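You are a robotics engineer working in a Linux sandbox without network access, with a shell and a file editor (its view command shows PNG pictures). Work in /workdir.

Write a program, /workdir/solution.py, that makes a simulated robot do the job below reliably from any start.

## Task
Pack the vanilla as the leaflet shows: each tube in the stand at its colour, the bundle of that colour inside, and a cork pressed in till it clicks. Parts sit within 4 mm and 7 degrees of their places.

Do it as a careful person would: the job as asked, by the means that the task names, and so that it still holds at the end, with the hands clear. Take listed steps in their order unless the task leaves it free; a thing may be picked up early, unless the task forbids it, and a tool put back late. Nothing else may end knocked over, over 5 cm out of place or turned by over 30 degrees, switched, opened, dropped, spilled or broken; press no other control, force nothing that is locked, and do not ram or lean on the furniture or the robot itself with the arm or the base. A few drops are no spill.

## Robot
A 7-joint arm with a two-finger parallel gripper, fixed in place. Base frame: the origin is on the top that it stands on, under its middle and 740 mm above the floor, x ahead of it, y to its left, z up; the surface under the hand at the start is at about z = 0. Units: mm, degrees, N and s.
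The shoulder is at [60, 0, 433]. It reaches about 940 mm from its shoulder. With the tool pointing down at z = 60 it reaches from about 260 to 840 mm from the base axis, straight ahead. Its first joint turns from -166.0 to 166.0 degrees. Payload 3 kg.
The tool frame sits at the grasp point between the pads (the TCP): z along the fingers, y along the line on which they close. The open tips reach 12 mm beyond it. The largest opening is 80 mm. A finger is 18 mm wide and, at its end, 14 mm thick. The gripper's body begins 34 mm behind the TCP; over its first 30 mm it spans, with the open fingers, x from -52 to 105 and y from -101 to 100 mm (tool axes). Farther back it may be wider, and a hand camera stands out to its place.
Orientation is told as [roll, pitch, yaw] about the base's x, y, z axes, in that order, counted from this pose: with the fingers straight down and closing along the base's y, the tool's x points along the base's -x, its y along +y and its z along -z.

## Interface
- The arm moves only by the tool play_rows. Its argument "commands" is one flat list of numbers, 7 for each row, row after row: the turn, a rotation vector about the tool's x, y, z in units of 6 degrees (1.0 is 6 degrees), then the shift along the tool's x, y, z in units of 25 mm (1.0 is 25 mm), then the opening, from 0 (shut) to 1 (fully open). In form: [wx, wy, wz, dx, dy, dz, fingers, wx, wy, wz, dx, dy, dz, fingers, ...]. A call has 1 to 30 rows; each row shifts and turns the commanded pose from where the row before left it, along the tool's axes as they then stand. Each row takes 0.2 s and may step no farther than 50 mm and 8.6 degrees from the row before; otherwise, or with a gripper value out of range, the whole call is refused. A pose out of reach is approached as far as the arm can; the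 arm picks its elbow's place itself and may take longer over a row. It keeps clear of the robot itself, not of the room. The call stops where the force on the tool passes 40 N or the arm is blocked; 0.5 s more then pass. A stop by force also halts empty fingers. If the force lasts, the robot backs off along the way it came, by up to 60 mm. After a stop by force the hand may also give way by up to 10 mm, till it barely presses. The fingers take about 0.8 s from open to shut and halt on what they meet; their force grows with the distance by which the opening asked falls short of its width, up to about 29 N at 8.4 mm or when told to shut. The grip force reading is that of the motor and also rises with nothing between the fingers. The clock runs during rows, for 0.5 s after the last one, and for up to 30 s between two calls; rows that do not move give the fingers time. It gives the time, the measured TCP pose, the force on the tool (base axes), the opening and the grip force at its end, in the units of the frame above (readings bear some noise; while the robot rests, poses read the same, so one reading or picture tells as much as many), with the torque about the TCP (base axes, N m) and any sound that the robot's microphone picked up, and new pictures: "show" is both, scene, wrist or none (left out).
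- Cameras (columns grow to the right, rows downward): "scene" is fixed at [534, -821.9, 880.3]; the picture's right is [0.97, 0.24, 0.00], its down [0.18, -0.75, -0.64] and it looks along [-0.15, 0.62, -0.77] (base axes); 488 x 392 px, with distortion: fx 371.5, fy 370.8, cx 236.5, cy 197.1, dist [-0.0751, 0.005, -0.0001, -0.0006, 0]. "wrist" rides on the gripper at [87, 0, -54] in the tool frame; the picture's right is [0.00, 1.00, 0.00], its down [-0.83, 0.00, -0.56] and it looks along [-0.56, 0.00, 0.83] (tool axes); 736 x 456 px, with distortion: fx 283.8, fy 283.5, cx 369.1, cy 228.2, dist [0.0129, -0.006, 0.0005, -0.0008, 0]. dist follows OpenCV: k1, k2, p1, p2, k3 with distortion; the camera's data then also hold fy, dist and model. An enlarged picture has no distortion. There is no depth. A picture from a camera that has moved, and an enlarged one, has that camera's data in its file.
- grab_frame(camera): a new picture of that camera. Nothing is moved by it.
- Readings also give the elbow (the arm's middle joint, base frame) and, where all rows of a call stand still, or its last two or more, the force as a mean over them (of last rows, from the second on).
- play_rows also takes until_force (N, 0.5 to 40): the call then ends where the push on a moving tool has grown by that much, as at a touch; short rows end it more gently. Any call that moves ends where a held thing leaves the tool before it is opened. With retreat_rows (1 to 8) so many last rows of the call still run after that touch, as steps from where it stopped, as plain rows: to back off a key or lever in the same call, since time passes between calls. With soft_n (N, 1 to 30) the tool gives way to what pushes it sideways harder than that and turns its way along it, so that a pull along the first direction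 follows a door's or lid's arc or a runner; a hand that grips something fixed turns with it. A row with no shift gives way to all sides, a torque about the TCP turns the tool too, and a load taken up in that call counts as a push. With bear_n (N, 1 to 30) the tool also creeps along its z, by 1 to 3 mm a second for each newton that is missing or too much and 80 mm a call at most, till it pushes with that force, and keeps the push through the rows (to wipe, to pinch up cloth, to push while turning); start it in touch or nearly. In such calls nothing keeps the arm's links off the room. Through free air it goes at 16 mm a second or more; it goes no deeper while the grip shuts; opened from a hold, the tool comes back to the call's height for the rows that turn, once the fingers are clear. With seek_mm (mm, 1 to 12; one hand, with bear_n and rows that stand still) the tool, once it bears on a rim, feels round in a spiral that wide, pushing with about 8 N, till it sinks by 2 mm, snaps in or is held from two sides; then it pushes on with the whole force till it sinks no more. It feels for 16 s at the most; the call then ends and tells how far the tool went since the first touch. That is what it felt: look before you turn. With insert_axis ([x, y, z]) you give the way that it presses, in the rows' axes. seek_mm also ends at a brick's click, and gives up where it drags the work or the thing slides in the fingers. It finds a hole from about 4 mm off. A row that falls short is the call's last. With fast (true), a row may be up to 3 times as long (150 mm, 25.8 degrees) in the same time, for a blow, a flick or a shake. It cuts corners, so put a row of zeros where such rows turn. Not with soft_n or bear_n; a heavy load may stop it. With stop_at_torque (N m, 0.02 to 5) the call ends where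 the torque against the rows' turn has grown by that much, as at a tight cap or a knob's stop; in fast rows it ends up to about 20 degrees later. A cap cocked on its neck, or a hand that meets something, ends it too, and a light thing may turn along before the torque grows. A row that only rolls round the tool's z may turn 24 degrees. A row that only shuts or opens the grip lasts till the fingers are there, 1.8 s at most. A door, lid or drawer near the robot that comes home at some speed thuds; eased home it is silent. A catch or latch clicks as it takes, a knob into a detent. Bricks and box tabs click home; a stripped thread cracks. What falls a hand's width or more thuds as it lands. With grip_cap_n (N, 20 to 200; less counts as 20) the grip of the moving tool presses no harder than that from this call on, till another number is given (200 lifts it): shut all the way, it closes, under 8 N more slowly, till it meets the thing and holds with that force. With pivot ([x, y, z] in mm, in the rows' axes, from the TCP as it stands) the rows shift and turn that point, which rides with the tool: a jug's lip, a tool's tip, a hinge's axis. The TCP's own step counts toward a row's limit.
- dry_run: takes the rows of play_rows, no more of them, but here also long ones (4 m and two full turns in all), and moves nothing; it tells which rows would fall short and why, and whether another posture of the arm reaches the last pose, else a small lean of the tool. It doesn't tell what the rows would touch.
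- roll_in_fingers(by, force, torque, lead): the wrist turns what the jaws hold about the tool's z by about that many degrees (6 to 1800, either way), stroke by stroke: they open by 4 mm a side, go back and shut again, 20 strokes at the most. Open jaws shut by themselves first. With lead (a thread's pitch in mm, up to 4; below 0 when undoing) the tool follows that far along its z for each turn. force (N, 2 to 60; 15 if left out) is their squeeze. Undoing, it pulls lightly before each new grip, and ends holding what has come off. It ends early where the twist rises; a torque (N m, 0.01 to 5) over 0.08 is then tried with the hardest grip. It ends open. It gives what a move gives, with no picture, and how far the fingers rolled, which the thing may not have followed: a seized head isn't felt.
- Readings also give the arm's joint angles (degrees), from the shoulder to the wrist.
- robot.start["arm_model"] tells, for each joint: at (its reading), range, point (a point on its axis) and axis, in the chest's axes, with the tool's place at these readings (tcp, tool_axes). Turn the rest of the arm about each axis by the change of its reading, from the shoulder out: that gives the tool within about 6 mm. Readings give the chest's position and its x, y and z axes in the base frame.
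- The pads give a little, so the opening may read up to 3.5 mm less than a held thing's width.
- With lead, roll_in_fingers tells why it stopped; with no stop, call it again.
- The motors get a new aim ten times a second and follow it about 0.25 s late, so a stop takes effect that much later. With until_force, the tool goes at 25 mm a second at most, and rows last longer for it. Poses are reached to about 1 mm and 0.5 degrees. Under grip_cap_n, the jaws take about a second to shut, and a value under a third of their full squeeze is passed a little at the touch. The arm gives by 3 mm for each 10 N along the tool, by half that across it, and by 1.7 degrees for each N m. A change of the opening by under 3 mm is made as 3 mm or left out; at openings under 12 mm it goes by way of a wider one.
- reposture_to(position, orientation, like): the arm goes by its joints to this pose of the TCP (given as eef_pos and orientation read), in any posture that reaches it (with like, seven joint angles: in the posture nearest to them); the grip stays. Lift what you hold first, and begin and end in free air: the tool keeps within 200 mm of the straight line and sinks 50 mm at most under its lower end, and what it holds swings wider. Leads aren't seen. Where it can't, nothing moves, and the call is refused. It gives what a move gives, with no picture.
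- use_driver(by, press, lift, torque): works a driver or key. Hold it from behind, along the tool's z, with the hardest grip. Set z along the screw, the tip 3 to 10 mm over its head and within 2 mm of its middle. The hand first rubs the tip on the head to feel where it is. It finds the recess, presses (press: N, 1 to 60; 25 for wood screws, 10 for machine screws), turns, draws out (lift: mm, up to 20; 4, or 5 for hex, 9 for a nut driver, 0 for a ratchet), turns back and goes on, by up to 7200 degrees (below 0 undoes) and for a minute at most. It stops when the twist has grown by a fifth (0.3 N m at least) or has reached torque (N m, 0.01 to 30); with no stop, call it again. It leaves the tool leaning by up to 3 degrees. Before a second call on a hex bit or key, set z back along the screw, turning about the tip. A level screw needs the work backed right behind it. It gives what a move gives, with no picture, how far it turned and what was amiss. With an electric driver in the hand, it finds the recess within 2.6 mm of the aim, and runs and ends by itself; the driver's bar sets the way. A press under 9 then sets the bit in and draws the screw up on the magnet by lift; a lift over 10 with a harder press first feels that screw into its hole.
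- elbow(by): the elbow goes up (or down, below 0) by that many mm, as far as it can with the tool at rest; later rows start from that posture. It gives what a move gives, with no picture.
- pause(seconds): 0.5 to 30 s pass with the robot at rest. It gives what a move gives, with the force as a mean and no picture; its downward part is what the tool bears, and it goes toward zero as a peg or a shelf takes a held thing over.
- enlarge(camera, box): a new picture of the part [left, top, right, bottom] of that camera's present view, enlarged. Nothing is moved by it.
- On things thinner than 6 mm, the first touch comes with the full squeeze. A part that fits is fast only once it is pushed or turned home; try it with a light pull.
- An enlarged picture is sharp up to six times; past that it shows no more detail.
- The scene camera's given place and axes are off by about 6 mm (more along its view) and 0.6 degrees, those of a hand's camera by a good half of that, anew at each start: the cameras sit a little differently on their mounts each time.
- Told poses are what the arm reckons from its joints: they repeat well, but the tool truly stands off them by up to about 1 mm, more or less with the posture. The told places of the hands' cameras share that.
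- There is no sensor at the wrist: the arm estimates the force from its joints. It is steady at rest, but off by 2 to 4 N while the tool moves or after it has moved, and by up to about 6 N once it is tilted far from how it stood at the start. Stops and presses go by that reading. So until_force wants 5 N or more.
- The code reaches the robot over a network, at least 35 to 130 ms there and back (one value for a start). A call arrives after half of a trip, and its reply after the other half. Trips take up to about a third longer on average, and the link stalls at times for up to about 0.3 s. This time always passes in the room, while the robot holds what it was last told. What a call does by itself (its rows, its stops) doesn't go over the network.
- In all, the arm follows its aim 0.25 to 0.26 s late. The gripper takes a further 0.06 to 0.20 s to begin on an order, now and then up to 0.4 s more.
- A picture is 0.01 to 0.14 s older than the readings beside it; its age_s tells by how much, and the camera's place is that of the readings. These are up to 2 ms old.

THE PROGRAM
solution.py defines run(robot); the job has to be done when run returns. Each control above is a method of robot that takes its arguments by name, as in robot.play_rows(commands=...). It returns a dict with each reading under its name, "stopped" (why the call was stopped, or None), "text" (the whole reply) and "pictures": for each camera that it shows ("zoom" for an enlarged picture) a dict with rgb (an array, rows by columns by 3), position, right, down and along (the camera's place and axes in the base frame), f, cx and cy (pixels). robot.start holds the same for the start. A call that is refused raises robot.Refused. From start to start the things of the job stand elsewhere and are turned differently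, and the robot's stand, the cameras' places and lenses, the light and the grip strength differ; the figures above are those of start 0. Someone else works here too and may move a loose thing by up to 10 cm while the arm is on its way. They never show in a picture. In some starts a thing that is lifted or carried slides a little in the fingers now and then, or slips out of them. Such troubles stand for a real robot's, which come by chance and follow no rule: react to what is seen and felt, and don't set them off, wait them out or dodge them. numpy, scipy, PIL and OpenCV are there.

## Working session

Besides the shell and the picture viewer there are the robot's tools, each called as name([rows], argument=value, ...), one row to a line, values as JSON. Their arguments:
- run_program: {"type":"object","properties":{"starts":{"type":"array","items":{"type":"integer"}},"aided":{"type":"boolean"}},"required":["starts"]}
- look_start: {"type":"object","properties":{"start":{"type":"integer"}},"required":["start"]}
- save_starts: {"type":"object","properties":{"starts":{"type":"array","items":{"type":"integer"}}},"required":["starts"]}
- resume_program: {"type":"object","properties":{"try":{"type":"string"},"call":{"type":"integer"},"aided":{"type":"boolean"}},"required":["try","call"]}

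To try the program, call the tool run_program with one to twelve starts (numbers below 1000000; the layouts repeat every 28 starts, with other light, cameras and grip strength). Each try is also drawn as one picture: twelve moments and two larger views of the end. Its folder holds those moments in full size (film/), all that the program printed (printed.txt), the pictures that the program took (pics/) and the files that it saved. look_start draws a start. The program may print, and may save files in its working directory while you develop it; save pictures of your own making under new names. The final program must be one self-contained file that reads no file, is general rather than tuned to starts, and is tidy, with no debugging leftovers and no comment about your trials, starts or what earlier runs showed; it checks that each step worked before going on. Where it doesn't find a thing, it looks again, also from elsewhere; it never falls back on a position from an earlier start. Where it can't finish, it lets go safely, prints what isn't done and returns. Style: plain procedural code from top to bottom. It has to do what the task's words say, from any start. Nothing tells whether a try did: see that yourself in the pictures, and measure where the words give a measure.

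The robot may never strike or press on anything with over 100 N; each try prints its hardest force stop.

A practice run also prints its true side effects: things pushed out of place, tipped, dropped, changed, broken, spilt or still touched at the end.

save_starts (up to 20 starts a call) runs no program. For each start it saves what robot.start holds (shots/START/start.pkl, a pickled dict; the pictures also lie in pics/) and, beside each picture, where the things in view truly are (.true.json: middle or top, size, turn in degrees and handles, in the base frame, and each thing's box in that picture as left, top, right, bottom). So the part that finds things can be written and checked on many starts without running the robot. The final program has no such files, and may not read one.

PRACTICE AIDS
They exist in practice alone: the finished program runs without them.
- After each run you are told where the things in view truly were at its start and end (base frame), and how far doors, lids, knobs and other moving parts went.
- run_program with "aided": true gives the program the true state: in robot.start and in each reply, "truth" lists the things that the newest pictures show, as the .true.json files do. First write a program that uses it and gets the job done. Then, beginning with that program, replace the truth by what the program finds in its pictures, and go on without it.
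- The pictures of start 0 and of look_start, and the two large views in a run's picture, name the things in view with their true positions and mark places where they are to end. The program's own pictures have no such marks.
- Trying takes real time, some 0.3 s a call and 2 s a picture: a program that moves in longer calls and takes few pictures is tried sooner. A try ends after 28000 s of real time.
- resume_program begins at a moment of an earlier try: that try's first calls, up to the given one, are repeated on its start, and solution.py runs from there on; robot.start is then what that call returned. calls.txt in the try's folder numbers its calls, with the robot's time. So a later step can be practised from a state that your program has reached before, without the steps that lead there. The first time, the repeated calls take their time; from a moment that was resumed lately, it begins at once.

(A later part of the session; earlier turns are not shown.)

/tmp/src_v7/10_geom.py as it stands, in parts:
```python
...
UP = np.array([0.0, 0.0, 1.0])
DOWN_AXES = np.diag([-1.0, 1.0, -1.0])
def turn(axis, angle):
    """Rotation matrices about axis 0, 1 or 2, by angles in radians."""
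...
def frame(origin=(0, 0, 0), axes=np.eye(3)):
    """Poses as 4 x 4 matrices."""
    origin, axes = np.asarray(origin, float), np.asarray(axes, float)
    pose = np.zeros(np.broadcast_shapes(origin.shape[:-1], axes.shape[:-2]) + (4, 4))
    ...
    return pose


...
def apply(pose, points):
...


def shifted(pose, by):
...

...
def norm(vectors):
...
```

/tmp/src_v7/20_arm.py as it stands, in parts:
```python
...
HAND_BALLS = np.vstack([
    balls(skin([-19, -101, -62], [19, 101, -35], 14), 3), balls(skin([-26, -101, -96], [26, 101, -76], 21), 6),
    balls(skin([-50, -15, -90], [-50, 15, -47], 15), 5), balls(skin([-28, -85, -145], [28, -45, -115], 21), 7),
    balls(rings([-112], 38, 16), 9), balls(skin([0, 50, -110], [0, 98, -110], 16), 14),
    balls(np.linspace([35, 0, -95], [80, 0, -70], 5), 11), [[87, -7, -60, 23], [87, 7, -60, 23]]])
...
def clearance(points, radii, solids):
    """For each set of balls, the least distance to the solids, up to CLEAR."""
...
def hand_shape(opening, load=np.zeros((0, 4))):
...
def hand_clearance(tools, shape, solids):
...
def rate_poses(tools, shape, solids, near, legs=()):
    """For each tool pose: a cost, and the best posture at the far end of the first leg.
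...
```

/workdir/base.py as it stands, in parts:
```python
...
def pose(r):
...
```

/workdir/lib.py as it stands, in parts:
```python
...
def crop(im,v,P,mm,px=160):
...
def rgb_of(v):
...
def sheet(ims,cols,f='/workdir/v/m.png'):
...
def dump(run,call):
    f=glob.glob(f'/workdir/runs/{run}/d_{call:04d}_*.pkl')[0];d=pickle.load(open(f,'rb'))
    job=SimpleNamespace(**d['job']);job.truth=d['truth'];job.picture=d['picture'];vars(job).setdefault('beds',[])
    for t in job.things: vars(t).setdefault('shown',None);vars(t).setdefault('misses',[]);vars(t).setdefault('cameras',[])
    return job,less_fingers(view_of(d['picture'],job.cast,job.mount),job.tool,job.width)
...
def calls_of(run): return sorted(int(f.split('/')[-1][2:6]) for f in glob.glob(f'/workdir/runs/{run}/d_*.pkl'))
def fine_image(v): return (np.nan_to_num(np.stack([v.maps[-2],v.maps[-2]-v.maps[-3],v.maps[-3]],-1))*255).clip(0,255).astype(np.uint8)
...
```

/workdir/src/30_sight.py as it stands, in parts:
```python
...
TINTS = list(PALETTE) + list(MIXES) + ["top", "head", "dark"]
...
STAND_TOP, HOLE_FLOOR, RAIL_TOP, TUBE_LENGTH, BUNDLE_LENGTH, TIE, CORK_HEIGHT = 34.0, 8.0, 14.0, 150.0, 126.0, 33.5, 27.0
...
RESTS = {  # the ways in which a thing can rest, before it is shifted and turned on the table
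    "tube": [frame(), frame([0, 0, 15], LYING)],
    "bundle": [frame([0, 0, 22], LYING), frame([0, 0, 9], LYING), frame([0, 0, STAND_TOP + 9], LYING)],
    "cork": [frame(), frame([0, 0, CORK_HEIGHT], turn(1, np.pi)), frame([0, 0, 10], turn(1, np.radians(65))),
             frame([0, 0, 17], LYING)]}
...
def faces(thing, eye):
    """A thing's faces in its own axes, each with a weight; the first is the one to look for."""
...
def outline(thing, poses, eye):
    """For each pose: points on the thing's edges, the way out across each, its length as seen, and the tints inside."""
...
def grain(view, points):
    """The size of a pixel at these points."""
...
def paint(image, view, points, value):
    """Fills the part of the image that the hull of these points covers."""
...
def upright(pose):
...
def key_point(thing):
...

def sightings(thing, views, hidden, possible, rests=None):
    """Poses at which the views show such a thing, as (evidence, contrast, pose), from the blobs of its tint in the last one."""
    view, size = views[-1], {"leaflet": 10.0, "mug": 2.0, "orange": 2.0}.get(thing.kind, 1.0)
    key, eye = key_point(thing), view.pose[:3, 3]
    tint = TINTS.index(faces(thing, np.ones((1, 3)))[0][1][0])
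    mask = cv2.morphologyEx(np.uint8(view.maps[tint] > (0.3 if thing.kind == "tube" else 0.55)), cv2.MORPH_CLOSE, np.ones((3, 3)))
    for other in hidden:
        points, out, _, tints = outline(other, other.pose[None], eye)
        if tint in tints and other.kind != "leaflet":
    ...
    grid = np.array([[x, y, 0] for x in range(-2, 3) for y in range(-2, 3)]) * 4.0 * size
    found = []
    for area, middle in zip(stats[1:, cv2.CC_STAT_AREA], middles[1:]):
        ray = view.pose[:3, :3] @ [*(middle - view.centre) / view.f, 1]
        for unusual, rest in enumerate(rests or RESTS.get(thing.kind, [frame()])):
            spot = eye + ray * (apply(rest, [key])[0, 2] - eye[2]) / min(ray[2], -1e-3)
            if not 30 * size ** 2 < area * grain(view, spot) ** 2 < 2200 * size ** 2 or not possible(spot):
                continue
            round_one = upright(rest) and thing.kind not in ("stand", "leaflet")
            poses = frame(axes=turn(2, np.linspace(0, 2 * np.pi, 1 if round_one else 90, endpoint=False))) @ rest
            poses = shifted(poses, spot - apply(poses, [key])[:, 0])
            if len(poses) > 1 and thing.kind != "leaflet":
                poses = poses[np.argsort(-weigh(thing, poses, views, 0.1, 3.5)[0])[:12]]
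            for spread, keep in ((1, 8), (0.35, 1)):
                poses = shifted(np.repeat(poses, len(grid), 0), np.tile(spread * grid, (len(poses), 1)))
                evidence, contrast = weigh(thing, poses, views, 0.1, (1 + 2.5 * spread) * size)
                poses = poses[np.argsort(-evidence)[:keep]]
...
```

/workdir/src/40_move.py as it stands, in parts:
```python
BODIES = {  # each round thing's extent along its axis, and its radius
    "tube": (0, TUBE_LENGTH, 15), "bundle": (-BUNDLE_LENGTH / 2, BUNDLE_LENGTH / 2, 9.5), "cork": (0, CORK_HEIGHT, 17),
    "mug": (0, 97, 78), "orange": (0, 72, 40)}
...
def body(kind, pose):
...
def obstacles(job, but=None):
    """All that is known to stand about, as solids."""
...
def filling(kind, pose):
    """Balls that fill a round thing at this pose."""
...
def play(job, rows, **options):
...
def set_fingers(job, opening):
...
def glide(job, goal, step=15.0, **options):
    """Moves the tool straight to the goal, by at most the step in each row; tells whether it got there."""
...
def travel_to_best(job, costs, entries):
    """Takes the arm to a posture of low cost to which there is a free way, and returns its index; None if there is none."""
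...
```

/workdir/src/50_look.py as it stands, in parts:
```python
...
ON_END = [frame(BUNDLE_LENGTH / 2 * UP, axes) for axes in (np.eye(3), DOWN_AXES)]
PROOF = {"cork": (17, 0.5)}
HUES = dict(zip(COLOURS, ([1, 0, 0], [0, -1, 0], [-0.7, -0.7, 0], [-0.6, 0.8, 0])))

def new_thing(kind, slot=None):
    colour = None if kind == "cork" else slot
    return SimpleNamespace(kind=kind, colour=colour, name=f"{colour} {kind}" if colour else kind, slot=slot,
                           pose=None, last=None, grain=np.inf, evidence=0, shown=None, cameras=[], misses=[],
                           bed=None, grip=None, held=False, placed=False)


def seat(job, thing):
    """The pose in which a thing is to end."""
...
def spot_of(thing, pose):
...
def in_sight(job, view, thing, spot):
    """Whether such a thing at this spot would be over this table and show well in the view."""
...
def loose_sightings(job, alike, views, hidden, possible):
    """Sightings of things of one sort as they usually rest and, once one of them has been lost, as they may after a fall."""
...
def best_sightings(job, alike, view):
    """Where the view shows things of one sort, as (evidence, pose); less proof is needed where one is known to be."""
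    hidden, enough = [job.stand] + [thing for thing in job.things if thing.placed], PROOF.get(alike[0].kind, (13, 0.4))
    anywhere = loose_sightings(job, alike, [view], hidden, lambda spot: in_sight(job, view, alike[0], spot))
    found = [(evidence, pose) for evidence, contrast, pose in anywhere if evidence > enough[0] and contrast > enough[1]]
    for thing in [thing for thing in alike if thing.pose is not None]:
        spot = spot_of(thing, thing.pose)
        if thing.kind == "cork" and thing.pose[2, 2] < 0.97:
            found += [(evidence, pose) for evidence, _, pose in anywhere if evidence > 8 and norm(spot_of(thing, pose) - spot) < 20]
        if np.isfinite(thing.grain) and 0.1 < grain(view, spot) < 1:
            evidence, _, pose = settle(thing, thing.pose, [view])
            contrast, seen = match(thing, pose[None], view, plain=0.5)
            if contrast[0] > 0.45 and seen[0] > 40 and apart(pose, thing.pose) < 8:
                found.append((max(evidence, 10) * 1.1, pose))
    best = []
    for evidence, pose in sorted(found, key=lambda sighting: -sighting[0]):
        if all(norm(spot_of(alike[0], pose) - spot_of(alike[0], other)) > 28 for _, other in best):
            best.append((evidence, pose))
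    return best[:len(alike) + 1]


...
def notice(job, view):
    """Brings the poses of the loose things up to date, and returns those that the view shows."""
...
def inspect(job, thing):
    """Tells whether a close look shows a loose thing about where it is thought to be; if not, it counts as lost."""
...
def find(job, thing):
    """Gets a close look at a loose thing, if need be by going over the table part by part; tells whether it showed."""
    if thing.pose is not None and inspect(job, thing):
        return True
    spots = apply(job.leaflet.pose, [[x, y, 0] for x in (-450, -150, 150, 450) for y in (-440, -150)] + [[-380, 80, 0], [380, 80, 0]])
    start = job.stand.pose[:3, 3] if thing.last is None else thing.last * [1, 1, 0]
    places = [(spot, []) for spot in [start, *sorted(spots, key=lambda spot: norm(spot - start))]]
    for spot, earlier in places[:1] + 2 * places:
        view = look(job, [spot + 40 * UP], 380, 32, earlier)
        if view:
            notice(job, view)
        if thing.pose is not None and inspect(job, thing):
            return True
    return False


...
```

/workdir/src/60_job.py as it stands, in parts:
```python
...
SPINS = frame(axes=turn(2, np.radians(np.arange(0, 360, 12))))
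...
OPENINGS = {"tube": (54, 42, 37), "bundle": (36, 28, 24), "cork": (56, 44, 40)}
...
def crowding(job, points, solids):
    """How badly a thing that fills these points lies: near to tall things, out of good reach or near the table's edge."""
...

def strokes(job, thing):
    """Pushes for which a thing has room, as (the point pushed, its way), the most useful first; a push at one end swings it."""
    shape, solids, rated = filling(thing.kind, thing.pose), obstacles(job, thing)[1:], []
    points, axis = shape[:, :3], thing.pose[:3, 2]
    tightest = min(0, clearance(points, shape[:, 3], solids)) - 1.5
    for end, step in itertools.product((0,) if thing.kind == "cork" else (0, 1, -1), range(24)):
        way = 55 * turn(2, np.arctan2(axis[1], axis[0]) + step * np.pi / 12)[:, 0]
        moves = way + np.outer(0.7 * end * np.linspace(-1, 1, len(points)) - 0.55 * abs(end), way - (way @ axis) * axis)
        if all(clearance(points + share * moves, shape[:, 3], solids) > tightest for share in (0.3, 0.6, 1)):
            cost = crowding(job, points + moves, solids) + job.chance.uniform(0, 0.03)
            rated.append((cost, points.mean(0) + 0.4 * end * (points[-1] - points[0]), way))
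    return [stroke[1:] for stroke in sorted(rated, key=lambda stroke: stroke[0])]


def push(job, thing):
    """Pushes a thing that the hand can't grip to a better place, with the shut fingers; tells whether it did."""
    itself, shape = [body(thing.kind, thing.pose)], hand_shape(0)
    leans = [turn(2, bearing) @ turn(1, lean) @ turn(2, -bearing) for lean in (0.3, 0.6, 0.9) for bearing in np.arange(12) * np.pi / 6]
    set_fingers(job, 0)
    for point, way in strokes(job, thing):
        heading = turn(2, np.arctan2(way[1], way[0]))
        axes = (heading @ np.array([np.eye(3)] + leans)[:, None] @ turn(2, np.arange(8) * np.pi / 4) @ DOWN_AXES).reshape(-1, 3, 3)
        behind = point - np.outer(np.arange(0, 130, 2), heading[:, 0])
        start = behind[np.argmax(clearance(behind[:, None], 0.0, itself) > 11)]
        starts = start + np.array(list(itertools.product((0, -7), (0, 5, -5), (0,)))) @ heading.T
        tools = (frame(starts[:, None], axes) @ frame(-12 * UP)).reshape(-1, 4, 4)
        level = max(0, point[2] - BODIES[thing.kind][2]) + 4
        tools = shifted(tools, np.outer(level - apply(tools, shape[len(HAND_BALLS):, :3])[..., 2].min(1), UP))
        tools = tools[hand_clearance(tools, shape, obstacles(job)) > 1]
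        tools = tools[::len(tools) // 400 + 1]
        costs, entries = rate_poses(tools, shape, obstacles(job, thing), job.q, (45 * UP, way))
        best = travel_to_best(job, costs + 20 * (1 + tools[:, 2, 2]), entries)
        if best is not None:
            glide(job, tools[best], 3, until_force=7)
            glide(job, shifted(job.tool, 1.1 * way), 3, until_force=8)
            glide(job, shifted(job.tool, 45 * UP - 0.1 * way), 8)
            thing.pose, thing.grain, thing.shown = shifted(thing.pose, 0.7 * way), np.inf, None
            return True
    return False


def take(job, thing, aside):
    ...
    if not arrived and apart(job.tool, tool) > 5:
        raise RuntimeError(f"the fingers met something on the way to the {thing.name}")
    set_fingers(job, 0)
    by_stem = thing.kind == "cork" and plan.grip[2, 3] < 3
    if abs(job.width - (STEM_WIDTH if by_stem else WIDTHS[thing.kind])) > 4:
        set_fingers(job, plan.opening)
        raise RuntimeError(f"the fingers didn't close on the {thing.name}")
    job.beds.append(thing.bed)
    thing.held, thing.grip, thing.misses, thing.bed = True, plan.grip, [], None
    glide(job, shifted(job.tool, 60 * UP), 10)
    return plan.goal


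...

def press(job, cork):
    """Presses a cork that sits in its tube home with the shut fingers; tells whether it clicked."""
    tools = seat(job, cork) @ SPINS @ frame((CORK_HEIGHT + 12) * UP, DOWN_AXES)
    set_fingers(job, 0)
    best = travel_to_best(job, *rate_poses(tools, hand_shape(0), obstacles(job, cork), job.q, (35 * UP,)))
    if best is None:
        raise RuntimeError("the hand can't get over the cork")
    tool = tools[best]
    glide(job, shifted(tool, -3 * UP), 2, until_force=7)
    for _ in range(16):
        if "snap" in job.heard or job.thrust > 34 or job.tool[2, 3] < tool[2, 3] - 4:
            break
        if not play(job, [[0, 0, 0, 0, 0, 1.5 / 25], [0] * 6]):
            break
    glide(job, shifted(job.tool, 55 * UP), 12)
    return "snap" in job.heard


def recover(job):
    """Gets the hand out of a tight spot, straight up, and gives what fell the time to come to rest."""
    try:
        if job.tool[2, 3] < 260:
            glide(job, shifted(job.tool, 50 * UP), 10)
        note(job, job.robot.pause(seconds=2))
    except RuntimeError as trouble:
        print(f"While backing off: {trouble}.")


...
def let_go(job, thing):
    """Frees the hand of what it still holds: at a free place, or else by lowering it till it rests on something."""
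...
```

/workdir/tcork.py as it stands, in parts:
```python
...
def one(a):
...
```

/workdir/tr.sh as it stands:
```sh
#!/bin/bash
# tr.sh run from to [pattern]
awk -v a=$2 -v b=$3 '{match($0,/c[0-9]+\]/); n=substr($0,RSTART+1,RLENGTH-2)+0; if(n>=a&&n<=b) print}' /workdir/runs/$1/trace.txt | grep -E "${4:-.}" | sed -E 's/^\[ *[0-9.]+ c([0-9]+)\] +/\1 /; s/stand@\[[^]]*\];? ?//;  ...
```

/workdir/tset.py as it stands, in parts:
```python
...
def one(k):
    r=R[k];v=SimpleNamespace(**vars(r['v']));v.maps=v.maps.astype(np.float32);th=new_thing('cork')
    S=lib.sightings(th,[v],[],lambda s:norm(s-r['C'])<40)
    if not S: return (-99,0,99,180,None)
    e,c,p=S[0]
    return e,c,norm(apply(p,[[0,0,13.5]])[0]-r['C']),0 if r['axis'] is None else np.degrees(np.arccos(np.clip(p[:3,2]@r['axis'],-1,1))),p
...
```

View /workdir/v/m.png

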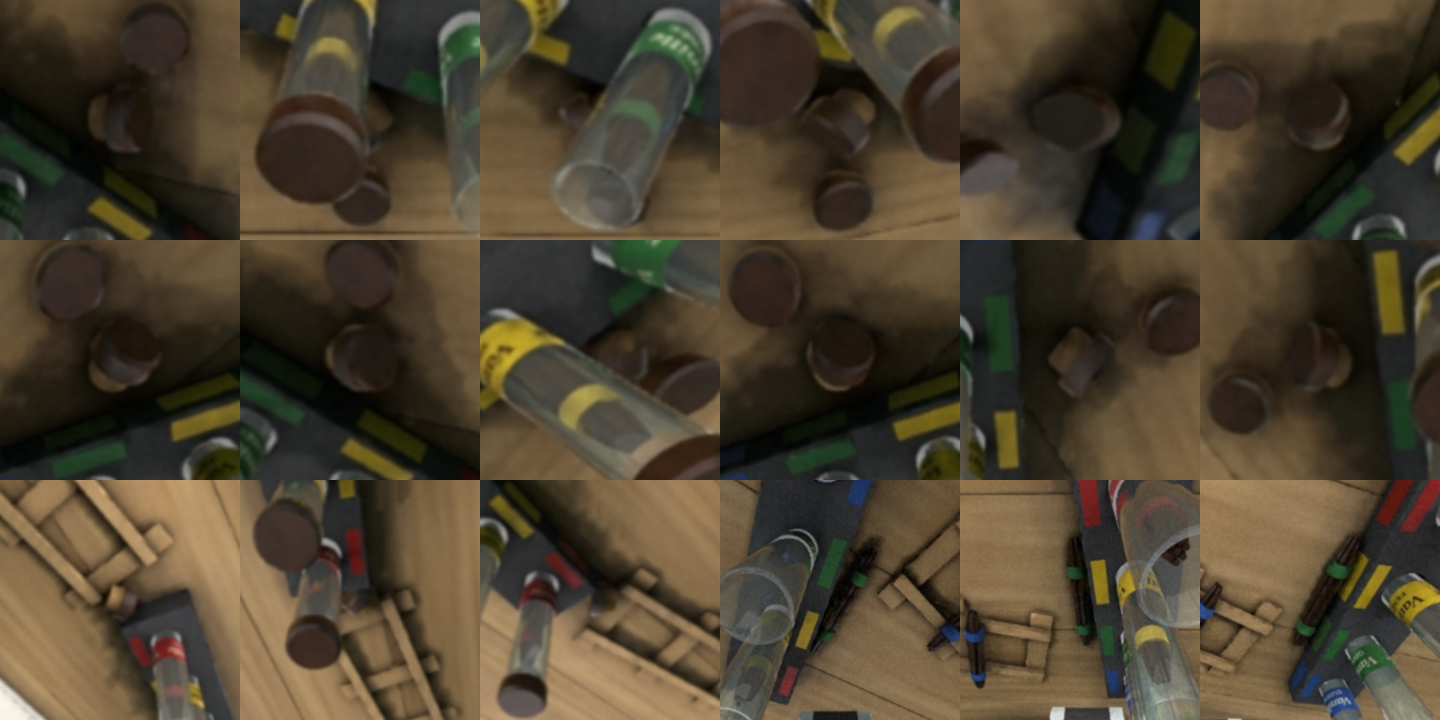

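```bash
cd /workdir && export OMP_NUM_THREADS=1 OPENBLAS_NUM_THREADS=1 && cat > tr2.py <<'E'
from lib import *
run='031_start58';P=np.array([342,523,16.]);ims=[]
for c in (681,695,715,733,736,740,778,782,788):
    job,v=dump(run,c);t=job.things[10]
    alike=[x for x in job.things if x.kind=='cork' and not x.placed]
    hidden=[job.stand]+[x for x in job.things if x.placed]
    F=loose_sightings(job,alike,[v],hidden,lambda s:in_sight(job,v,t,s))
    print(c,'in_sight',in_sight(job,v,t,P),round(float(grain(v,P)),2),[(round(float(e),1),round(float(k),2),int(norm(spot_of(t,p)-P)),round(float(p[2,2]),1)) for e,k,p in F if e>5][:8])
    ims+=[crop(rgb_of(v),v,P,130,240)[0],crop(fine_image(v),v,P,130,240)[0]]
sheet(ims,6)
E
cat > tr3.py <<'E'
from lib import *
job,v=dump('031_start59',335);notice(job,v);t=job.things[6]
print(t.pose[:3,2:].T.round(2),job.stand.pose[:3,[0,3]].T.round(2))
shape, solids = filling(t.kind, t.pose), obstacles(job, t)[1:]
print('now',crowding(job,shape[:,:3],solids),clearance(shape[:,:3],shape[:,3],solids))
for p,w in strokes(job,t): print(p.round(),w.round(),round(crowding(job,shape[:,:3]+w,solids),3))
E
(timeout 200 python3 tr2.py > /tmp/a.txt 2>&1 & timeout 200 python3 tr3.py > /tmp/b.txt 2>&1; wait); cat /tmp/a.txt /tmp/b.txt
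```

```text
681 in_sight True 1.39 []
695 in_sight True 1.28 []
715 in_sight True 1.6 []
733 in_sight True 1.32 [(42.1, 0.67, 52, 1.0), (33.0, 0.67, 52, 0.4), (21.4, 0.57, 52, 0.0), (11.5, 0.4, 9, 1.0), (9.4, 0.51, 104, 0.4)]
736 in_sight True 1.14 []
740 in_sight True 1.31 [(9.9, 0.46, 224, 0.4), (8.5, 0.46, 218, 0.4)]
778 in_sight True 1.11 [(32.1, 0.56, 52, 1.0), (14.1, 0.59, 51, 0.0), (14.0, 0.46, 51, 0.4), (7.6, 0.38, 51, -1.0)]
782 in_sight True 1.13 [(37.2, 0.65, 51, 1.0), (18.3, 0.51, 51, 0.4), (18.1, 0.55, 1, 0.0), (12.7, 0.46, 52, 0.0), (5.7, 0.37, 53, -1.0)]
788 in_sight True 1.4 [(39.1, 0.67, 51, 1.0), (16.4, 0.49, 56, 0.4), (15.4, 0.5, 52, 0.0)]
[[3.0000e-02 1.0000e+00 0.0000e+00]
 [4.8991e+02 2.4482e+02 9.0000e+00]] [[-1.5000e-01  9.9000e-01  0.0000e+00]
 [ 4.3174e+02  2.4825e+02  0.0000e+00]]
now 1.9758199865941521 -1.7125625492320182
[488. 200.   9.] [55. -2.  0.] 1.167
[488. 200.   9.] [16. 53.  0.] 1.43
[488. 200.   9.] [ 53. -16.   0.] 1.176
[491. 290.   9.] [16. 53.  0.] 1.43
[488. 200.   9.] [ 2. 55.  0.] 1.597
[491. 290.   9.] [ 2. 55.  0.] 1.597
[490. 245.   9.] [ 2. 55.  0.] 1.597
[488. 200.   9.] [ 47. -29.   0.] 1.225
[491. 290.   9.] [-12.  54.   0.] 1.84
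[488. 200.   9.] [ 38. -40.   0.] 1.334
[490. 245.   9.] [ 12. -54.   0.] 1.797
[488. 200.   9.] [ 26. -49.   0.] 1.52
[488. 200.   9.] [ 12. -54.   0.] 1.797
```

View /workdir/v/m.png

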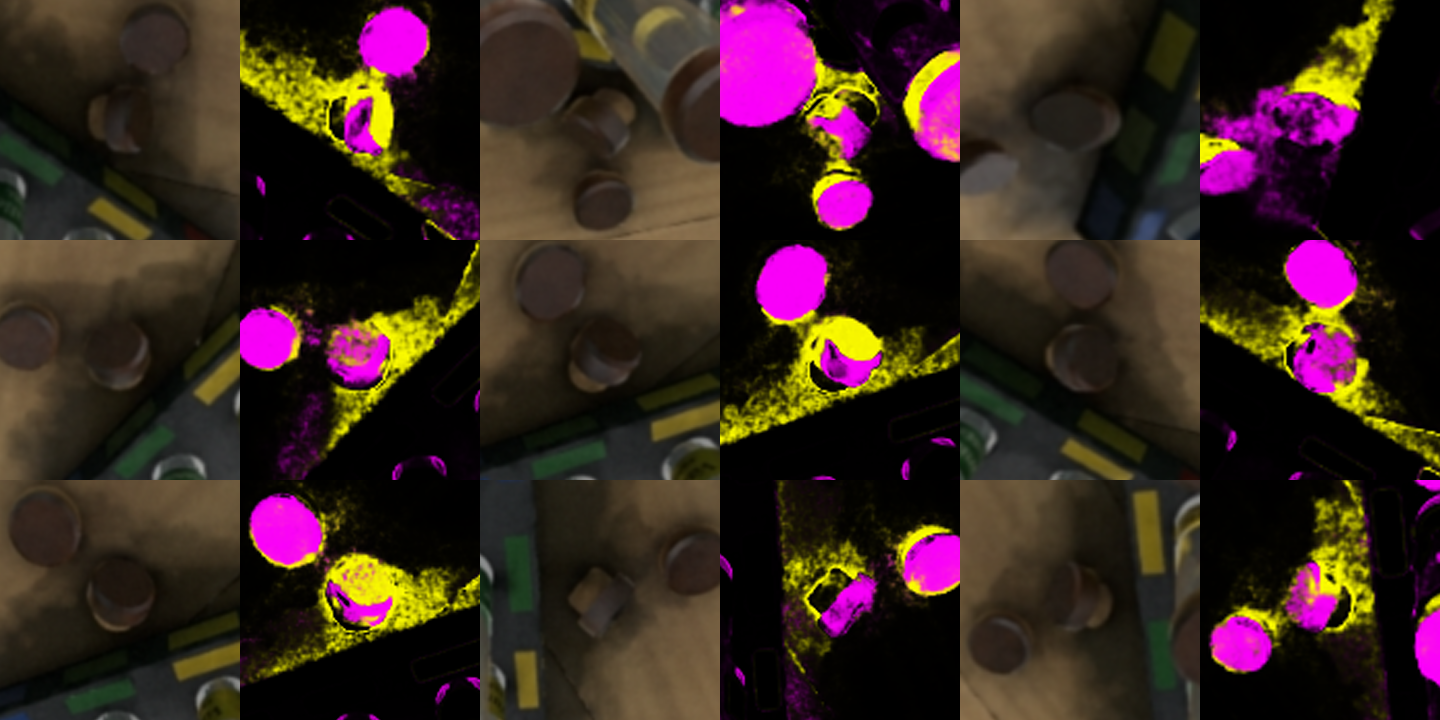

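```bash
cd /workdir && export OMP_NUM_THREADS=1 OPENBLAS_NUM_THREADS=1 && cp -r src /tmp/src_v8 && python3 - <<'E'
p='src/30_sight.py';s=open(p).read()
old=s[s.index("def sightings("):s.index("            round_one = upright(rest)")]
new='''def blobs(thing, view, hidden):
    """The patches of a thing's tint in a view, as (area, middle); a cork's top counts by itself too, as its rim may merge with shadow."""
    tint = TINTS.index(faces(thing, np.ones((1, 3)))[0][1][0])
    mask = cv2.morphologyEx(np.uint8(view.maps[tint] > (0.3 if thing.kind == "tube" else 0.55)), cv2.MORPH_CLOSE, np.ones((3, 3)))
    for other in hidden:
        points, out, _, tints = outline(other, other.pose[None], view.pose[:3, 3])
        if tint in tints and other.kind != "leaflet":
            paint(mask, view, (points + 3 * out)[0, tints == tint], 0)
    stats, middles = (values[1:] for values in cv2.connectedComponentsWithStats(mask)[2:])
    found = list(zip(stats[:, cv2.CC_STAT_AREA], middles))
    if thing.kind == "cork":
        tops = cv2.morphologyEx(mask * (view.maps[TINTS.index("top")] > 0.55), cv2.MORPH_OPEN, np.ones((3, 3)))
        stats, inner = (values[1:] for values in cv2.connectedComponentsWithStats(tops)[2:])
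        found += [(area, middle) for area, middle in zip(stats[:, cv2.CC_STAT_AREA], inner)
                  if norm(middles - middle).min() > 0.3 * area ** 0.5]
    return found


def sightings(thing, views, hidden, possible, rests=None):
    """Poses at which the views show such a thing, as (evidence, contrast, pose), from the blobs of its tint in the last one."""
    view, size = views[-1], {"leaflet": 10.0, "mug": 2.0, "orange": 2.0}.get(thing.kind, 1.0)
    key, eye = key_point(thing), view.pose[:3, 3]
    grid = np.array([[x, y, 0] for x in range(-2, 3) for y in range(-2, 3)]) * 4.0 * size
    found = []
    for area, middle in blobs(thing, view, hidden):
        ray = view.pose[:3, :3] @ [*(middle - view.centre) / view.f, 1]
        for unusual, rest in enumerate(rests or RESTS.get(thing.kind, [frame()])):
            spot = eye + ray * (apply(rest, [key])[0, 2] - eye[2]) / min(ray[2], -1e-3)
            if not 30 * size ** 2 < area * grain(view, spot) ** 2 < 2200 * size ** 2 or not possible(spot):
                continue
'''
s=s.replace(old,new);open(p,'w').write(s)

p='src/60_job.py';s=open(p).read()
old=s[s.index("def strokes("):s.index("def push(")]
new='''def strokes(job, thing):
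    """Pushes for which a thing has room, as (the point pushed, its way), the most useful first.

    A long thing goes lengthwise when pushed at its tail, and swings when pushed across near one end."""
    shape, solids, options = filling(thing.kind, thing.pose), obstacles(job, thing)[1:], []
    points, axis, long_one = shape[:, :3], thing.pose[:3, 2], thing.kind != "cork"
    for way in 55 * turn(2, np.arctan2(axis[1], axis[0]) + np.arange(24) * np.pi / 12)[:, :, 0]:
        if long_one and abs(way @ axis) > 44:
            options += [(points[0 if way @ axis > 0 else -1], times * way, times * way) for times in (1, 2.4)]
            continue
        for end in (0, 1, -1) if long_one else (0,):
            moves = way + np.outer(0.7 * end * np.linspace(-1, 1, len(points)) - 0.55 * abs(end), way - (way @ axis) * axis)
            options.append((points.mean(0) + 0.4 * end * (points[-1] - points[0]), way, moves))
    tightest = min(0, clearance(points, shape[:, 3], solids)) - 1.5
    rated = [(crowding(job, points + moves, solids) + job.chance.uniform(0, 0.03), point, way) for point, way, moves in options
             if all(clearance(points + share * moves, shape[:, 3], solids) > tightest for share in (0.3, 0.6, 1))]
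    return [stroke[1:] for stroke in sorted(rated, key=lambda stroke: stroke[0])]


'''
s=s.replace(old,new)
old=s[s.index("def press("):s.index("def recover(")]
new='''def come_over(job, cork, height, opening):
    """Brings the hand over a cork's place, and returns the tool pose at this height above the seated cork's top."""
    tools = seat(job, cork) @ SPINS @ frame((CORK_HEIGHT + height) * UP, DOWN_AXES)
    set_fingers(job, opening)
    best = travel_to_best(job, *rate_poses(tools, hand_shape(opening), obstacles(job, cork), job.q, ((50 - height) * UP,)))
    if best is None:
        raise RuntimeError("the hand can't get over the cork")
    return tools[best]


def lift_off(job, cork):
    """Takes a cork that lies askew on its tube off again, and puts it down."""
    glide(job, come_over(job, cork, 1, OPENINGS["cork"][0]), 4, until_force=7)
    set_fingers(job, 0)
    cork.held, cork.placed, cork.grip = True, False, frame(18 * UP, DOWN_AXES)
    glide(job, shifted(job.tool, 60 * UP), 10)
    let_go(job, cork)


def press(job, cork):
    """Presses a cork that sits in its tube home with the shut fingers; tells whether it clicked."""
    tool = come_over(job, cork, 12, 0)
    glide(job, shifted(tool, -3 * UP), 2, until_force=7)
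    if job.tool[2, 3] > tool[2, 3] + 10:
        glide(job, shifted(job.tool, 45 * UP), 12)
        lift_off(job, cork)
        raise RuntimeError("the cork lay askew on its tube")
    for _ in range(16):
        if "snap" in job.heard or job.thrust > 34 or job.tool[2, 3] < tool[2, 3] - 4:
            break
        if not play(job, [[0, 0, 0, 0, 0, 1.5 / 25], [0] * 6]):
            break
    glide(job, shifted(job.tool, 55 * UP), 12)
    return "snap" in job.heard


'''
s=s.replace(old,new);open(p,'w').write(s)
E
cat >> tr3.py <<'E'
import lib
class Stop(Exception): pass
def fake_best(job,costs,entries):
    print('   feasible',np.isfinite(costs).sum(),len(costs));return None
lib.travel_to_best=fake_best;lib.set_fingers=lambda *a:None
push(job,t)
job,v=dump('031_start61',710);notice(job,v);t=job.things[11]
c=[c for c in calls_of('031_start61') if c>710][0];job,v=dump('031_start61',c);notice(job,v);t=job.things[11]
print(t.pose[:3,2:].T.round(2),job.stand.pose[:3,[0,3]].T.round(2),[b[:2,[0,3]].T.round(2).tolist() for b in job.beds if b is not None])
shape, solids = filling(t.kind, t.pose), obstacles(job, t)[1:]
print('now',crowding(job,shape[:,:3],solids),clearance(shape[:,:3],shape[:,3],solids))
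for p,w in strokes(job,t): print(p.round(),w.round(),round(crowding(job,shape[:,:3]+w,solids),3))
push(job,t)
E
(timeout 200 python3 tr2.py > /tmp/a.txt 2>&1 & timeout 200 python3 tr3.py > /tmp/b.txt 2>&1; wait); cat /tmp/a.txt /tmp/b.txt; cat tcork.py
```

```text
681 in_sight True 1.39 [(37.9, 0.63, 52, 1.0), (25.6, 0.63, 49, 0.0), (18.5, 0.51, 50, 0.4), (10.1, 0.44, 6, 0.0), (6.1, 0.37, 46, -1.0), (6.0, 0.39, 7, 0.0)]
695 in_sight True 1.28 [(32.3, 0.61, 50, 1.0), (13.9, 0.47, 57, 0.0), (13.1, 0.45, 56, 0.4)]
715 in_sight True 1.6 [(24.0, 0.55, 52, 1.0), (14.7, 0.43, 51, 0.4), (6.7, 0.37, 10, 1.0), (6.4, 0.39, 3, 0.4), (5.8, 0.37, 51, 0.0)]
733 in_sight True 1.32 [(42.1, 0.67, 52, 1.0), (33.0, 0.67, 52, 0.4), (21.4, 0.57, 52, 0.0), (11.5, 0.4, 9, 1.0), (11.5, 0.4, 9, 1.0), (11.5, 0.4, 9, 1.0), (9.4, 0.51, 104, 0.4), (8.0, 0.4, 8, 0.4)]
736 in_sight True 1.14 [(39.1, 0.6, 52, 1.0), (31.8, 0.67, 50, 0.4), (14.3, 0.6, 53, 0.0), (14.1, 0.45, 47, -1.0)]
740 in_sight True 1.31 [(33.3, 0.61, 52, 1.0), (31.1, 0.69, 49, 0.0), (21.6, 0.55, 49, 0.4), (9.9, 0.46, 224, 0.4), (9.7, 0.46, 224, 0.4), (8.5, 0.46, 218, 0.4), (8.3, 0.45, 218, 0.4), (7.3, 0.38, 45, -1.0)]
778 in_sight True 1.11 [(32.1, 0.56, 52, 1.0), (14.1, 0.59, 51, 0.0), (14.0, 0.46, 51, 0.4), (7.6, 0.38, 51, -1.0)]
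782 in_sight True 1.13 [(37.2, 0.65, 51, 1.0), (18.3, 0.51, 51, 0.4), (18.1, 0.55, 1, 0.0), (12.7, 0.46, 52, 0.0), (5.7, 0.37, 53, -1.0)]
788 in_sight True 1.4 [(39.1, 0.67, 51, 1.0), (16.4, 0.49, 56, 0.4), (15.4, 0.5, 52, 0.0)]
[[3.0000e-02 1.0000e+00 0.0000e+00]
 [4.8991e+02 2.4482e+02 9.0000e+00]] [[-1.5000e-01  9.9000e-01  0.0000e+00]
 [ 4.3174e+02  2.4825e+02  0.0000e+00]]
now 1.9758199865941521 -1.7125625492320182
[488. 188.   9.] [  4. 132.   0.] 1.116
[492. 301.   9.] [  30. -129.    0.] 1.154
[488. 200.   9.] [55. -2.  0.] 1.167
[488. 200.   9.] [ 53. -16.   0.] 1.176
[488. 188.   9.] [ 2. 55.  0.] 1.597
[488. 200.   9.] [ 47. -29.   0.] 1.225
[488. 200.   9.] [ 38. -40.   0.] 1.334
[492. 301.   9.] [ 12. -54.   0.] 1.797
   feasible 0 0
   feasible 4 26
   feasible 0 0
   feasible 0 0
   feasible 0 0
   feasible 0 0
   feasible 0 0
   feasible 4 26
[[-9.8000e-01  1.9000e-01  0.0000e+00]
 [ 5.2295e+02 -1.7876e+02  1.7000e+01]] [[ -0.61   0.79   0.  ]
 [393.43 -69.69   0.  ]] [[[-0.59, -0.81], [617.07, -271.2]], [[-0.59, -0.81], [532.7, -208.21]], [[0.59, 0.81], [659.07, -301.79]], [[-0.59, -0.81], [574.4, -239.29]]]
now 1.7429776249204556 -6.318470241843979
[ 510. -176.   17.] [-46. -31.   0.] 1.73
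   feasible 0 1
from lib import *
def one(a):
    run,c=a;job,v=dump(run,c)
    if not hasattr(job,'cast') or job.leaflet.pose is None or any(t.held for t in job.things): return [],[]
    T=[t for t in job.truth if 'cork' in t['name'] and t['centre'][2]<60]
    C=np.array([t['centre'] for t in T]+[[9e3,0,0]],float);th=new_thing('cork')
    hidden=[job.stand]+[t for t in job.things if t.placed]
    S=sightings(th,v,hidden,lambda p:in_sight(job,v,th,p));out=[];got=[];im=None
    for ev,con,pose in S:
        p=apply(pose,[[0,0,13.5]])[0]
        if ev<5 or any(norm(p-g)<28 for g in got): continue
        got.append(p);d=norm(C-p);k=d.argmin();th.pose=pose
        im=rgb_of(v) if im is None else im
        out.append(dict(run=run,c=c,ev=ev,con=con,pose=pose,d=d[k],tilt=T[k]['tilt'] if d[k]<25 else None,grain=grain(v,p),plain=match(th,pose[None],v,plain=1)[0][0],seen=match(th,pose[None],v)[1][0],im=overlay(im,v,th,90,120),raw=crop(im,v,spot_of(th,pose),90,120)[0]))
    missed=[]
    for t in T:
        p=np.array(t['centre'],float)
        if in_sight(job,v,th,p+[0,0,5]) and np.isfinite(shares(v,0,p+rings([0],22,8))).all() and not any(o['ev']>17 and o['con']>.5 and norm(apply(o['pose'],[[0,0,13.5]])[0]-p)<25 for o in out):
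            im=rgb_of(v) if im is None else im
            missed.append(dict(run=run,c=c,tilt=t['tilt'],grain=grain(v,p),raw=crop(im,v,p,90,120)[0],fine=crop(fine_image(v),v,p,90,120)[0]))
    return out,missed
if __name__=='__main__':
    from multiprocessing import Pool
    runs=[r.split('/')[-1] for a in sys.argv[1:] for r in sorted(glob.glob('runs/'+a))]
    with Pool(2) as p: R=p.map(one,[(r,c) for r in runs for c in calls_of(r)[3:] if not(r=='016_start5' and 125<c<190)],4)
    O=sum((r[0] for r in R),[]);M=sum((r[1] for r in R),[]);pickle.dump((O,M),open('/tmp/cork.pkl','wb'))
    ok=[o for o in O if o['ev']>17 and o['con']>.5]
    wrong=[o for o in ok if o['tilt'] is not None and abs(np.degrees(np.arccos(np.clip(o['pose'][2,2],-1,1)))-o['tilt'])>20]
    print('accepted',len(ok),'false',sum(o['tilt'] is None for o in ok),'wrong rest',len(wrong),'missed',len(M))
```

```bash
cd /workdir && export OMP_NUM_THREADS=1 OPENBLAS_NUM_THREADS=1 && python3 - <<'E'
p='src/60_job.py';s=open(p).read()
old=s[s.index("        tools = (frame(starts[:, None], axes)"):s.index("        if best is not None:\n            glide(job, tools[best], 3")]
new='''        tools = (frame(starts[:, None], axes) @ frame(-12 * UP)).reshape(-1, 4, 4)
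        level = max(0, point[2] - radius) + 4
        tools = shifted(tools, np.outer(level - apply(tools, shape[len(HAND_BALLS):, :3])[..., 2].min(1), UP))
        tools = np.concatenate([tools, shifted(tools, 1.4 * (radius - 8) * UP)])
        tools = tools[hand_clearance(tools, shape, obstacles(job)) > 1]
        tools = tools[::len(tools) // 400 + 1]
        costs, entries = rate_poses(tools, shape, obstacles(job, thing), job.q, (45 * UP, way))
        best = travel_to_best(job, costs + 20 * (1 + tools[:, 2, 2]) + tools[:, 2, 3] / 4, entries)
'''
s=s.replace(old,new).replace("itself, shape = [body(thing.kind, thing.pose)], hand_shape(0)","itself, radius, shape = [body(thing.kind, thing.pose)], BODIES[thing.kind][2], hand_shape(0)")
open(p,'w').write(s)
p='src/50_look.py';s=open(p).read()
old='''    hidden, enough = [job.stand] + [thing for thing in job.things if thing.placed], PROOF.get(alike[0].kind, (13, 0.4))
'''
new='''    hidden = [job.stand] + [thing for thing in job.things if thing.placed]
    enough = SCANT_PROOF if any(thing.missing for thing in alike) else PROOF.get(alike[0].kind, (13, 0.4))
'''
assert old in s
s=s.replace(old,new).replace('PROOF = {"cork": (17, 0.5)}\n','PROOF = {"cork": (17, 0.5)}  # the evidence and contrast that a sighting needs, where that is more than usual\nSCANT_PROOF = (9, 0.39)  # enough for a thing that a whole search has not turned up\n')
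s=s.replace("bed=None, grip=None, held=False, placed=False)","bed=None, grip=None, held=False, placed=False, missing=False)")
old='''        if thing.pose is not None and inspect(job, thing):
            return True
    return False
'''
new='''        if thing.pose is not None and inspect(job, thing):
            return True
    thing.missing = True
    return False
'''
assert s.count(old)==1
s=s.replace(old,new);open(p,'w').write(s)
p='src/60_job.py';s=open(p).read()
old="    thing.held, thing.grip, thing.misses, thing.bed = True, plan.grip, [], None\n"
assert old in s
s=s.replace(old,"    thing.held, thing.missing, thing.grip, thing.misses, thing.bed = True, False, plan.grip, [], None\n");open(p,'w').write(s)
s=open('lib.py').read().replace("vars(t).setdefault('shown',None);","vars(t).setdefault('shown',None);vars(t).setdefault('missing',False);");open('lib.py','w').write(s)
s=open('tcork.py').read().replace("sightings(th,v,","sightings(th,[v],").replace("calls_of(r)[3:]","calls_of(r)[3::3]");open('tcork.py','w').write(s)
E
timeout 100 python3 tr3.py | tail -6; time timeout 220 python3 tcork.py '031_start58' '031_start6*' '031_start77' '031_start59'; cp src/30_sight.py /tmp/new30.py; cp /tmp/src_v8/30_sight.py src/; cp /tmp/cork.pkl /tmp/cork_new.pkl; time timeout 220 python3 tcork.py '031_start58' '031_start6*' '031_start77' '031_start59'; cp /tmp/new30.py src/30_sight.py
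```

```text
[[-9.8000e-01  1.9000e-01  0.0000e+00]
 [ 5.2295e+02 -1.7876e+02  1.7000e+01]] [[ -0.61   0.79   0.  ]
 [393.43 -69.69   0.  ]] [[[-0.59, -0.81], [617.07, -271.2]], [[-0.59, -0.81], [532.7, -208.21]], [[0.59, 0.81], [659.07, -301.79]], [[-0.59, -0.81], [574.4, -239.29]]]
now 1.7429776249204556 -6.318470241843979
[ 510. -176.   17.] [-46. -31.   0.] 1.73
   feasible 69 215
accepted 135 false 0 wrong rest 11 missed 30
accepted 129 false 0 wrong rest 9 missed 36
real	1m53.334s
user	3m39.126s
sys	0m1.784s

real	1m38.476s
user	3m10.099s
sys	0m1.428s
```

```bash
cd /workdir && python3 - <<'E'
p='src/60_job.py';s=open(p).read()
old='''    glide(job, shifted(tool, -3 * UP), 2, until_force=7)
    if job.tool[2, 3] > tool[2, 3] + 10:
        glide(job, shifted(job.tool, 45 * UP), 12)
'''
new='''    for _ in range(2):
        glide(job, shifted(tool, -3 * UP), 2, until_force=7)
        if job.tool[2, 3] < tool[2, 3] + 10:
            break
    else:
        glide(job, shifted(job.tool, 45 * UP), 12)
'''
assert old in s
open(p,'w').write(s.replace(old,new))
E
n=$(grep -m1 "TEST DROP" runs/031_start58/trace.txt | sed 's/.* c\([0-9]*\)\].*/\1/'); W=190 ./tr.sh 031_start58 $n $((n+130)) 'DROP|RAISED|!|plan_move|notice|glide  False|put ' | sed 's/; \(cork\|orange\|red\|yellow\|green\|blue bundle\)[^;]*//g' | head -44; echo;  W=200 ./tr.sh 031_start97 380 610 'DROP|RAISED|!|measure|press|lies|pack|shows' | head -40
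```

```text
138 !TEST DROP blue tube [359,631,148]
139 put blue tube RAISED RuntimeError('the blue tube slipped out of the fingers')
144 notice  blue bundle@[291,293,22]; blue tube@[411,558,15]t90
147 notice  blue tube@[411,558,15]t90
147 plan_move blue tube cost 9.6 final False to [26,470,0] up 1.0 grip [3,0,75] lean [0,90,0] open 54 q [34,57,26,95,-37,37,-63]
153 notice  blue tube@[411,558,16]t91
155 !play_rows stopped: stopped in row 6: the force on the tool changed by as much as was asked heard: None F [1.4,-1,1] pos [411.5,557.9,39.8] w 54.0
155 glide  False to [410.9,557.9,19] off [0.6,-0,20.8] push 1.0 w 54.0
155 take blue tube RAISED RuntimeError('the fingers met something on the way to the blue tube')
164 notice  blue bundle@[292,293,22]; blue tube@[411,558,16]t91
164 plan_move blue tube cost 10.3 final False to [20,481,0] up 1.0 grip [-3,0,75] lean [0,-60,0] open 54 q [32,57,21,94,21,37,65]
169 notice  blue tube@[412,558,16]t91
171 !play_rows stopped: stopped in row 4: the force on the tool changed by as much as was asked heard: None F [1.8,0,-0.1] pos [422.7,550,42.4] w 54.0
171 glide  False to [411.8,557.8,19] off [10.9,-7.8,23.4] push -0.1 w 54.0
171 take blue tube RAISED RuntimeError('the fingers met something on the way to the blue tube')
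180 notice  blue bundle@[292,293,22]; blue tube@[412,558,16]t91
180 plan_move blue tube cost 10.6 final False to [39,519,0] up 1.0 grip [3,0,95] lean [0,90,0] open 54 q [45,52,12,97,-16,33,-76]
184 notice  blue tube@[410,558,16]t91
186 !play_rows stopped: stopped in row 6: the force on the tool changed by as much as was asked heard: None F [1,-0.7,2.5] pos [425.5,545.8,39.3] w 54.0
186 glide  False to [425.8,546,18.8] off [-0.3,-0.2,20.5] push 2.5 w 54.0
186 take blue tube RAISED RuntimeError('the fingers met something on the way to the blue tube')
193 notice  blue tube@[410,558,16]t91
193 plan_move blue tube cost 11.9 final False to [20,461,0] up 1.0 grip [-3,0,95] lean [0,-75,0] open 54 q [45,52,9,97,16,33,75]
198 notice  blue tube@[411,558,16]t91
200 !play_rows stopped: stopped in row 6: the force on the tool changed by as much as was asked heard: None F [1.1,1.6,-0.8] pos [432.1,541.8,39] w 54.0
200 glide  False to [427.2,545.4,18.8] off [4.9,-3.6,20.2] push -0.8 w 54.0
200 take blue tube RAISED RuntimeError('the fingers met something on the way to the blue tube')
211 notice  blue bundle@[359,591,9] e[66.7,297.7,-13]; blue tube@[411,558,16]t91
211 plan_move blue tube cost 12.7 final False to [43,471,0] up 1.0 grip [3,0,75] lean [0,90,0] open 54 q [33,57,27,95,-37,38,-63]
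217 notice  blue tube@[411,558,16]t91
219 !play_rows stopped: stopped in row 5: the force on the tool changed by as much as was asked heard: None F [-0.3,-0.5,1] pos [411.3,558.1,39.6] w 54.0
219 glide  False to [410.6,558,19] off [0.7,0.1,20.6] push 1.0 w 54.0
219 take blue tube RAISED RuntimeError('the fingers met something on the way to the blue tube')
227 notice  blue tube@[411,558,16]t91
227 plan_move blue tube cost 13.0 final False to [41,536,0] up 1.0 grip [-3,0,75] lean [0,-60,0] open 54 q [32,57,21,94,21,37,65]
232 notice  blue tube@[412,558,16]t91
234 !play_rows stopped: stopped in row 4: the force on the tool changed by as much as was asked heard: None F [2.4,0.6,0.8] pos [422.5,549.1,42.5] w 54.0
234 glide  False to [411.5,557.6,19] off [11,-8.5,23.5] push 0.8 w 54.0
234 take blue tube RAISED RuntimeError('the fingers met something on the way to the blue tube')
243 notice  blue bundle@[291,293,22]; blue tube@[412,558,16]t91
243 plan_move blue tube cost 13.2 final False to [34,511,0] up 1.0 grip [3,0,55] lean [0,75,0] open 54 q [42,54,15,97,7,31,-97]
247 notice  blue tube@[410,558,16]t91
251 put blue tube
266 notice  blue tube@[35,511,75]

383 !TEST DROP cork [325.1,254.3,212.9]
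383 travel  RAISED RuntimeError('the cork slipped out of the fingers')
383 hover cork RAISED RuntimeError('the cork slipped out of the fingers')
383 put cork RAISED RuntimeError('the cork slipped out of the fingers')
491 take cork RAISED LookupError('the cork is nowhere to be seen')
491 lies_home cork
495 shows_seated cork True
495 press cork
499 !play_rows stopped: stopped in row 19: the force on the tool changed by as much as was asked heard: None F [1.5,-0.8,1.6] pos [324.8,255.4,185.8] w 0.0
504 !play_rows stopped: None heard: snap F [-0.2,-0.5,19.1] pos [325.9,256.3,184.5] w 0.0
508 shows_seated cork True
508 pack cork
524 measure_load cork True cork@[275,209,200] grip [-1.6,-0.2,26.3] rot [-0,-12.5,0] axis [0.038,0.028,0.999]
526 !play_rows stopped: stopped in row 11: the force on the tool changed by as much as was asked heard: None F [0,-0.3,2.8] pos [277.3,211.5,173.4] w 33.0
527 measure_load cork True cork@[276,210,160] grip [-1.5,-0.2,26.4] rot [0,-12.5,-0] axis [0.004,0.003,1]
529 press cork
534 !play_rows stopped: stopped in row 19: the force on the tool changed by as much as was asked heard: None F [1.7,-0.8,3.9] pos [276.4,210,185.9] w 0.0
537 !play_rows stopped: None heard: snap F [0.4,-0.4,19.8] pos [278,211.6,184.6] w 0.0
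541 shows_seated cork True
541 pack cork
561 measure_load cork True cork@[227,165,203] e[-1.2,-1.5,4.3] grip [2.9,0.1,23] rot [-0,40.9,-0] axis [-0.126,-0.14,0.982]
565 measure_load cork True cork@[227,165,202] e[-0.1,-0.9,3.7] grip [3.1,0.6,23] rot [-0,41,-0] axis [-0,-0.003,1]
567 !play_rows stopped: stopped in row 7: the force on the tool changed by as much as was asked heard: None F [-0.1,-0.5,3.4] pos [227.7,169.5,176.4] w 32.8
568 measure_load cork True cork@[228,166,167] e[0.2,-1.6,3.9] grip [3.1,0.8,23] rot [-0,41,0] axis [-0.001,-0.007,1]
570 !play_rows stopped: stopped in row 3: the force on the tool changed by as much as was asked heard: None F [-0.3,-2.9,7.9] pos [222,169.9,174.9] w 32.8
571 measure_load cork True cork@[222,164,170] e[-0.1,-5.3,9] grip [5.8,0.6,18.7] rot [0,37.6,0] axis [0.004,0.062,0.998]
571 put cork RAISED RuntimeError("the cork didn't go in")
576 measure_load cork True cork@[227,167,201] e[-1.2,-4.4,7.7] grip [5.4,0.3,19.4] rot [-0,39.3,-0] axis [-0.003,-0.028,1]
577 !play_rows stopped: stopped in row 6: the force on the tool changed by as much as was asked heard: None F [0.3,-2.2,4.2] pos [227.6,170.9,184.8] w 32.8
578 !play_rows stopped: stopped in row 3: the force on the tool changed by as much as was asked heard: None F [0.2,-2.2,4.2] pos [227.8,171.6,185] w 32.8
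579 measure_load cork True cork@[228,166,179] e[-0.5,-4.6,8.1] grip [5.3,0.3,19.4] rot [-0,39.3,-0] axis [0.002,-0.008,1]
581 !play_rows stopped: stopped in row 3: the force on the tool changed by as much as was asked heard: None F [-0.1,-1.9,5] pos [221.6,171.5,185.1] w 32.8
582 measure_load cork True cork@[221,166,179] e[-0.6,-4.7,8.3] grip [5.2,0.3,19.3] rot [-0,39.3,-0] axis [-0.005,-0.009,1]
582 put cork RAISED RuntimeError("the cork didn't go in")
587 measure_load cork True cork@[227,167,200] e[-1,-2.6,6.2] grip [4.2,0.2,20.2] rot [-0,43.9,-0] axis [-0.007,-0.082,0.997]
589 !play_rows stopped: stopped in row 7: the force on the tool changed by as much as was asked heard: None F [0.9,-1,5] pos [228.5,170.4,175] w 32.8
590 measure_load cork True cork@[228,166,168] e[-0.9,-2.6,6.4] grip [4,0,20.1] rot [-0,43.9,-0] axis [-0.001,-0.001,1]
592 !play_rows stopped: stopped in row 3: the force on the tool changed by as much as was asked heard: snap F [1.2,-0.2,1.6] pos [223.1,172.4,173.5] w 32.8
593 measure_load cork True cork@[223,169,167] e[-0.1,-2.5,6.9] grip [3.9,0.1,20.1] rot [-0,43.9,-0] axis [-0.004,-0.004,1]
602 shows_seated cork True
```

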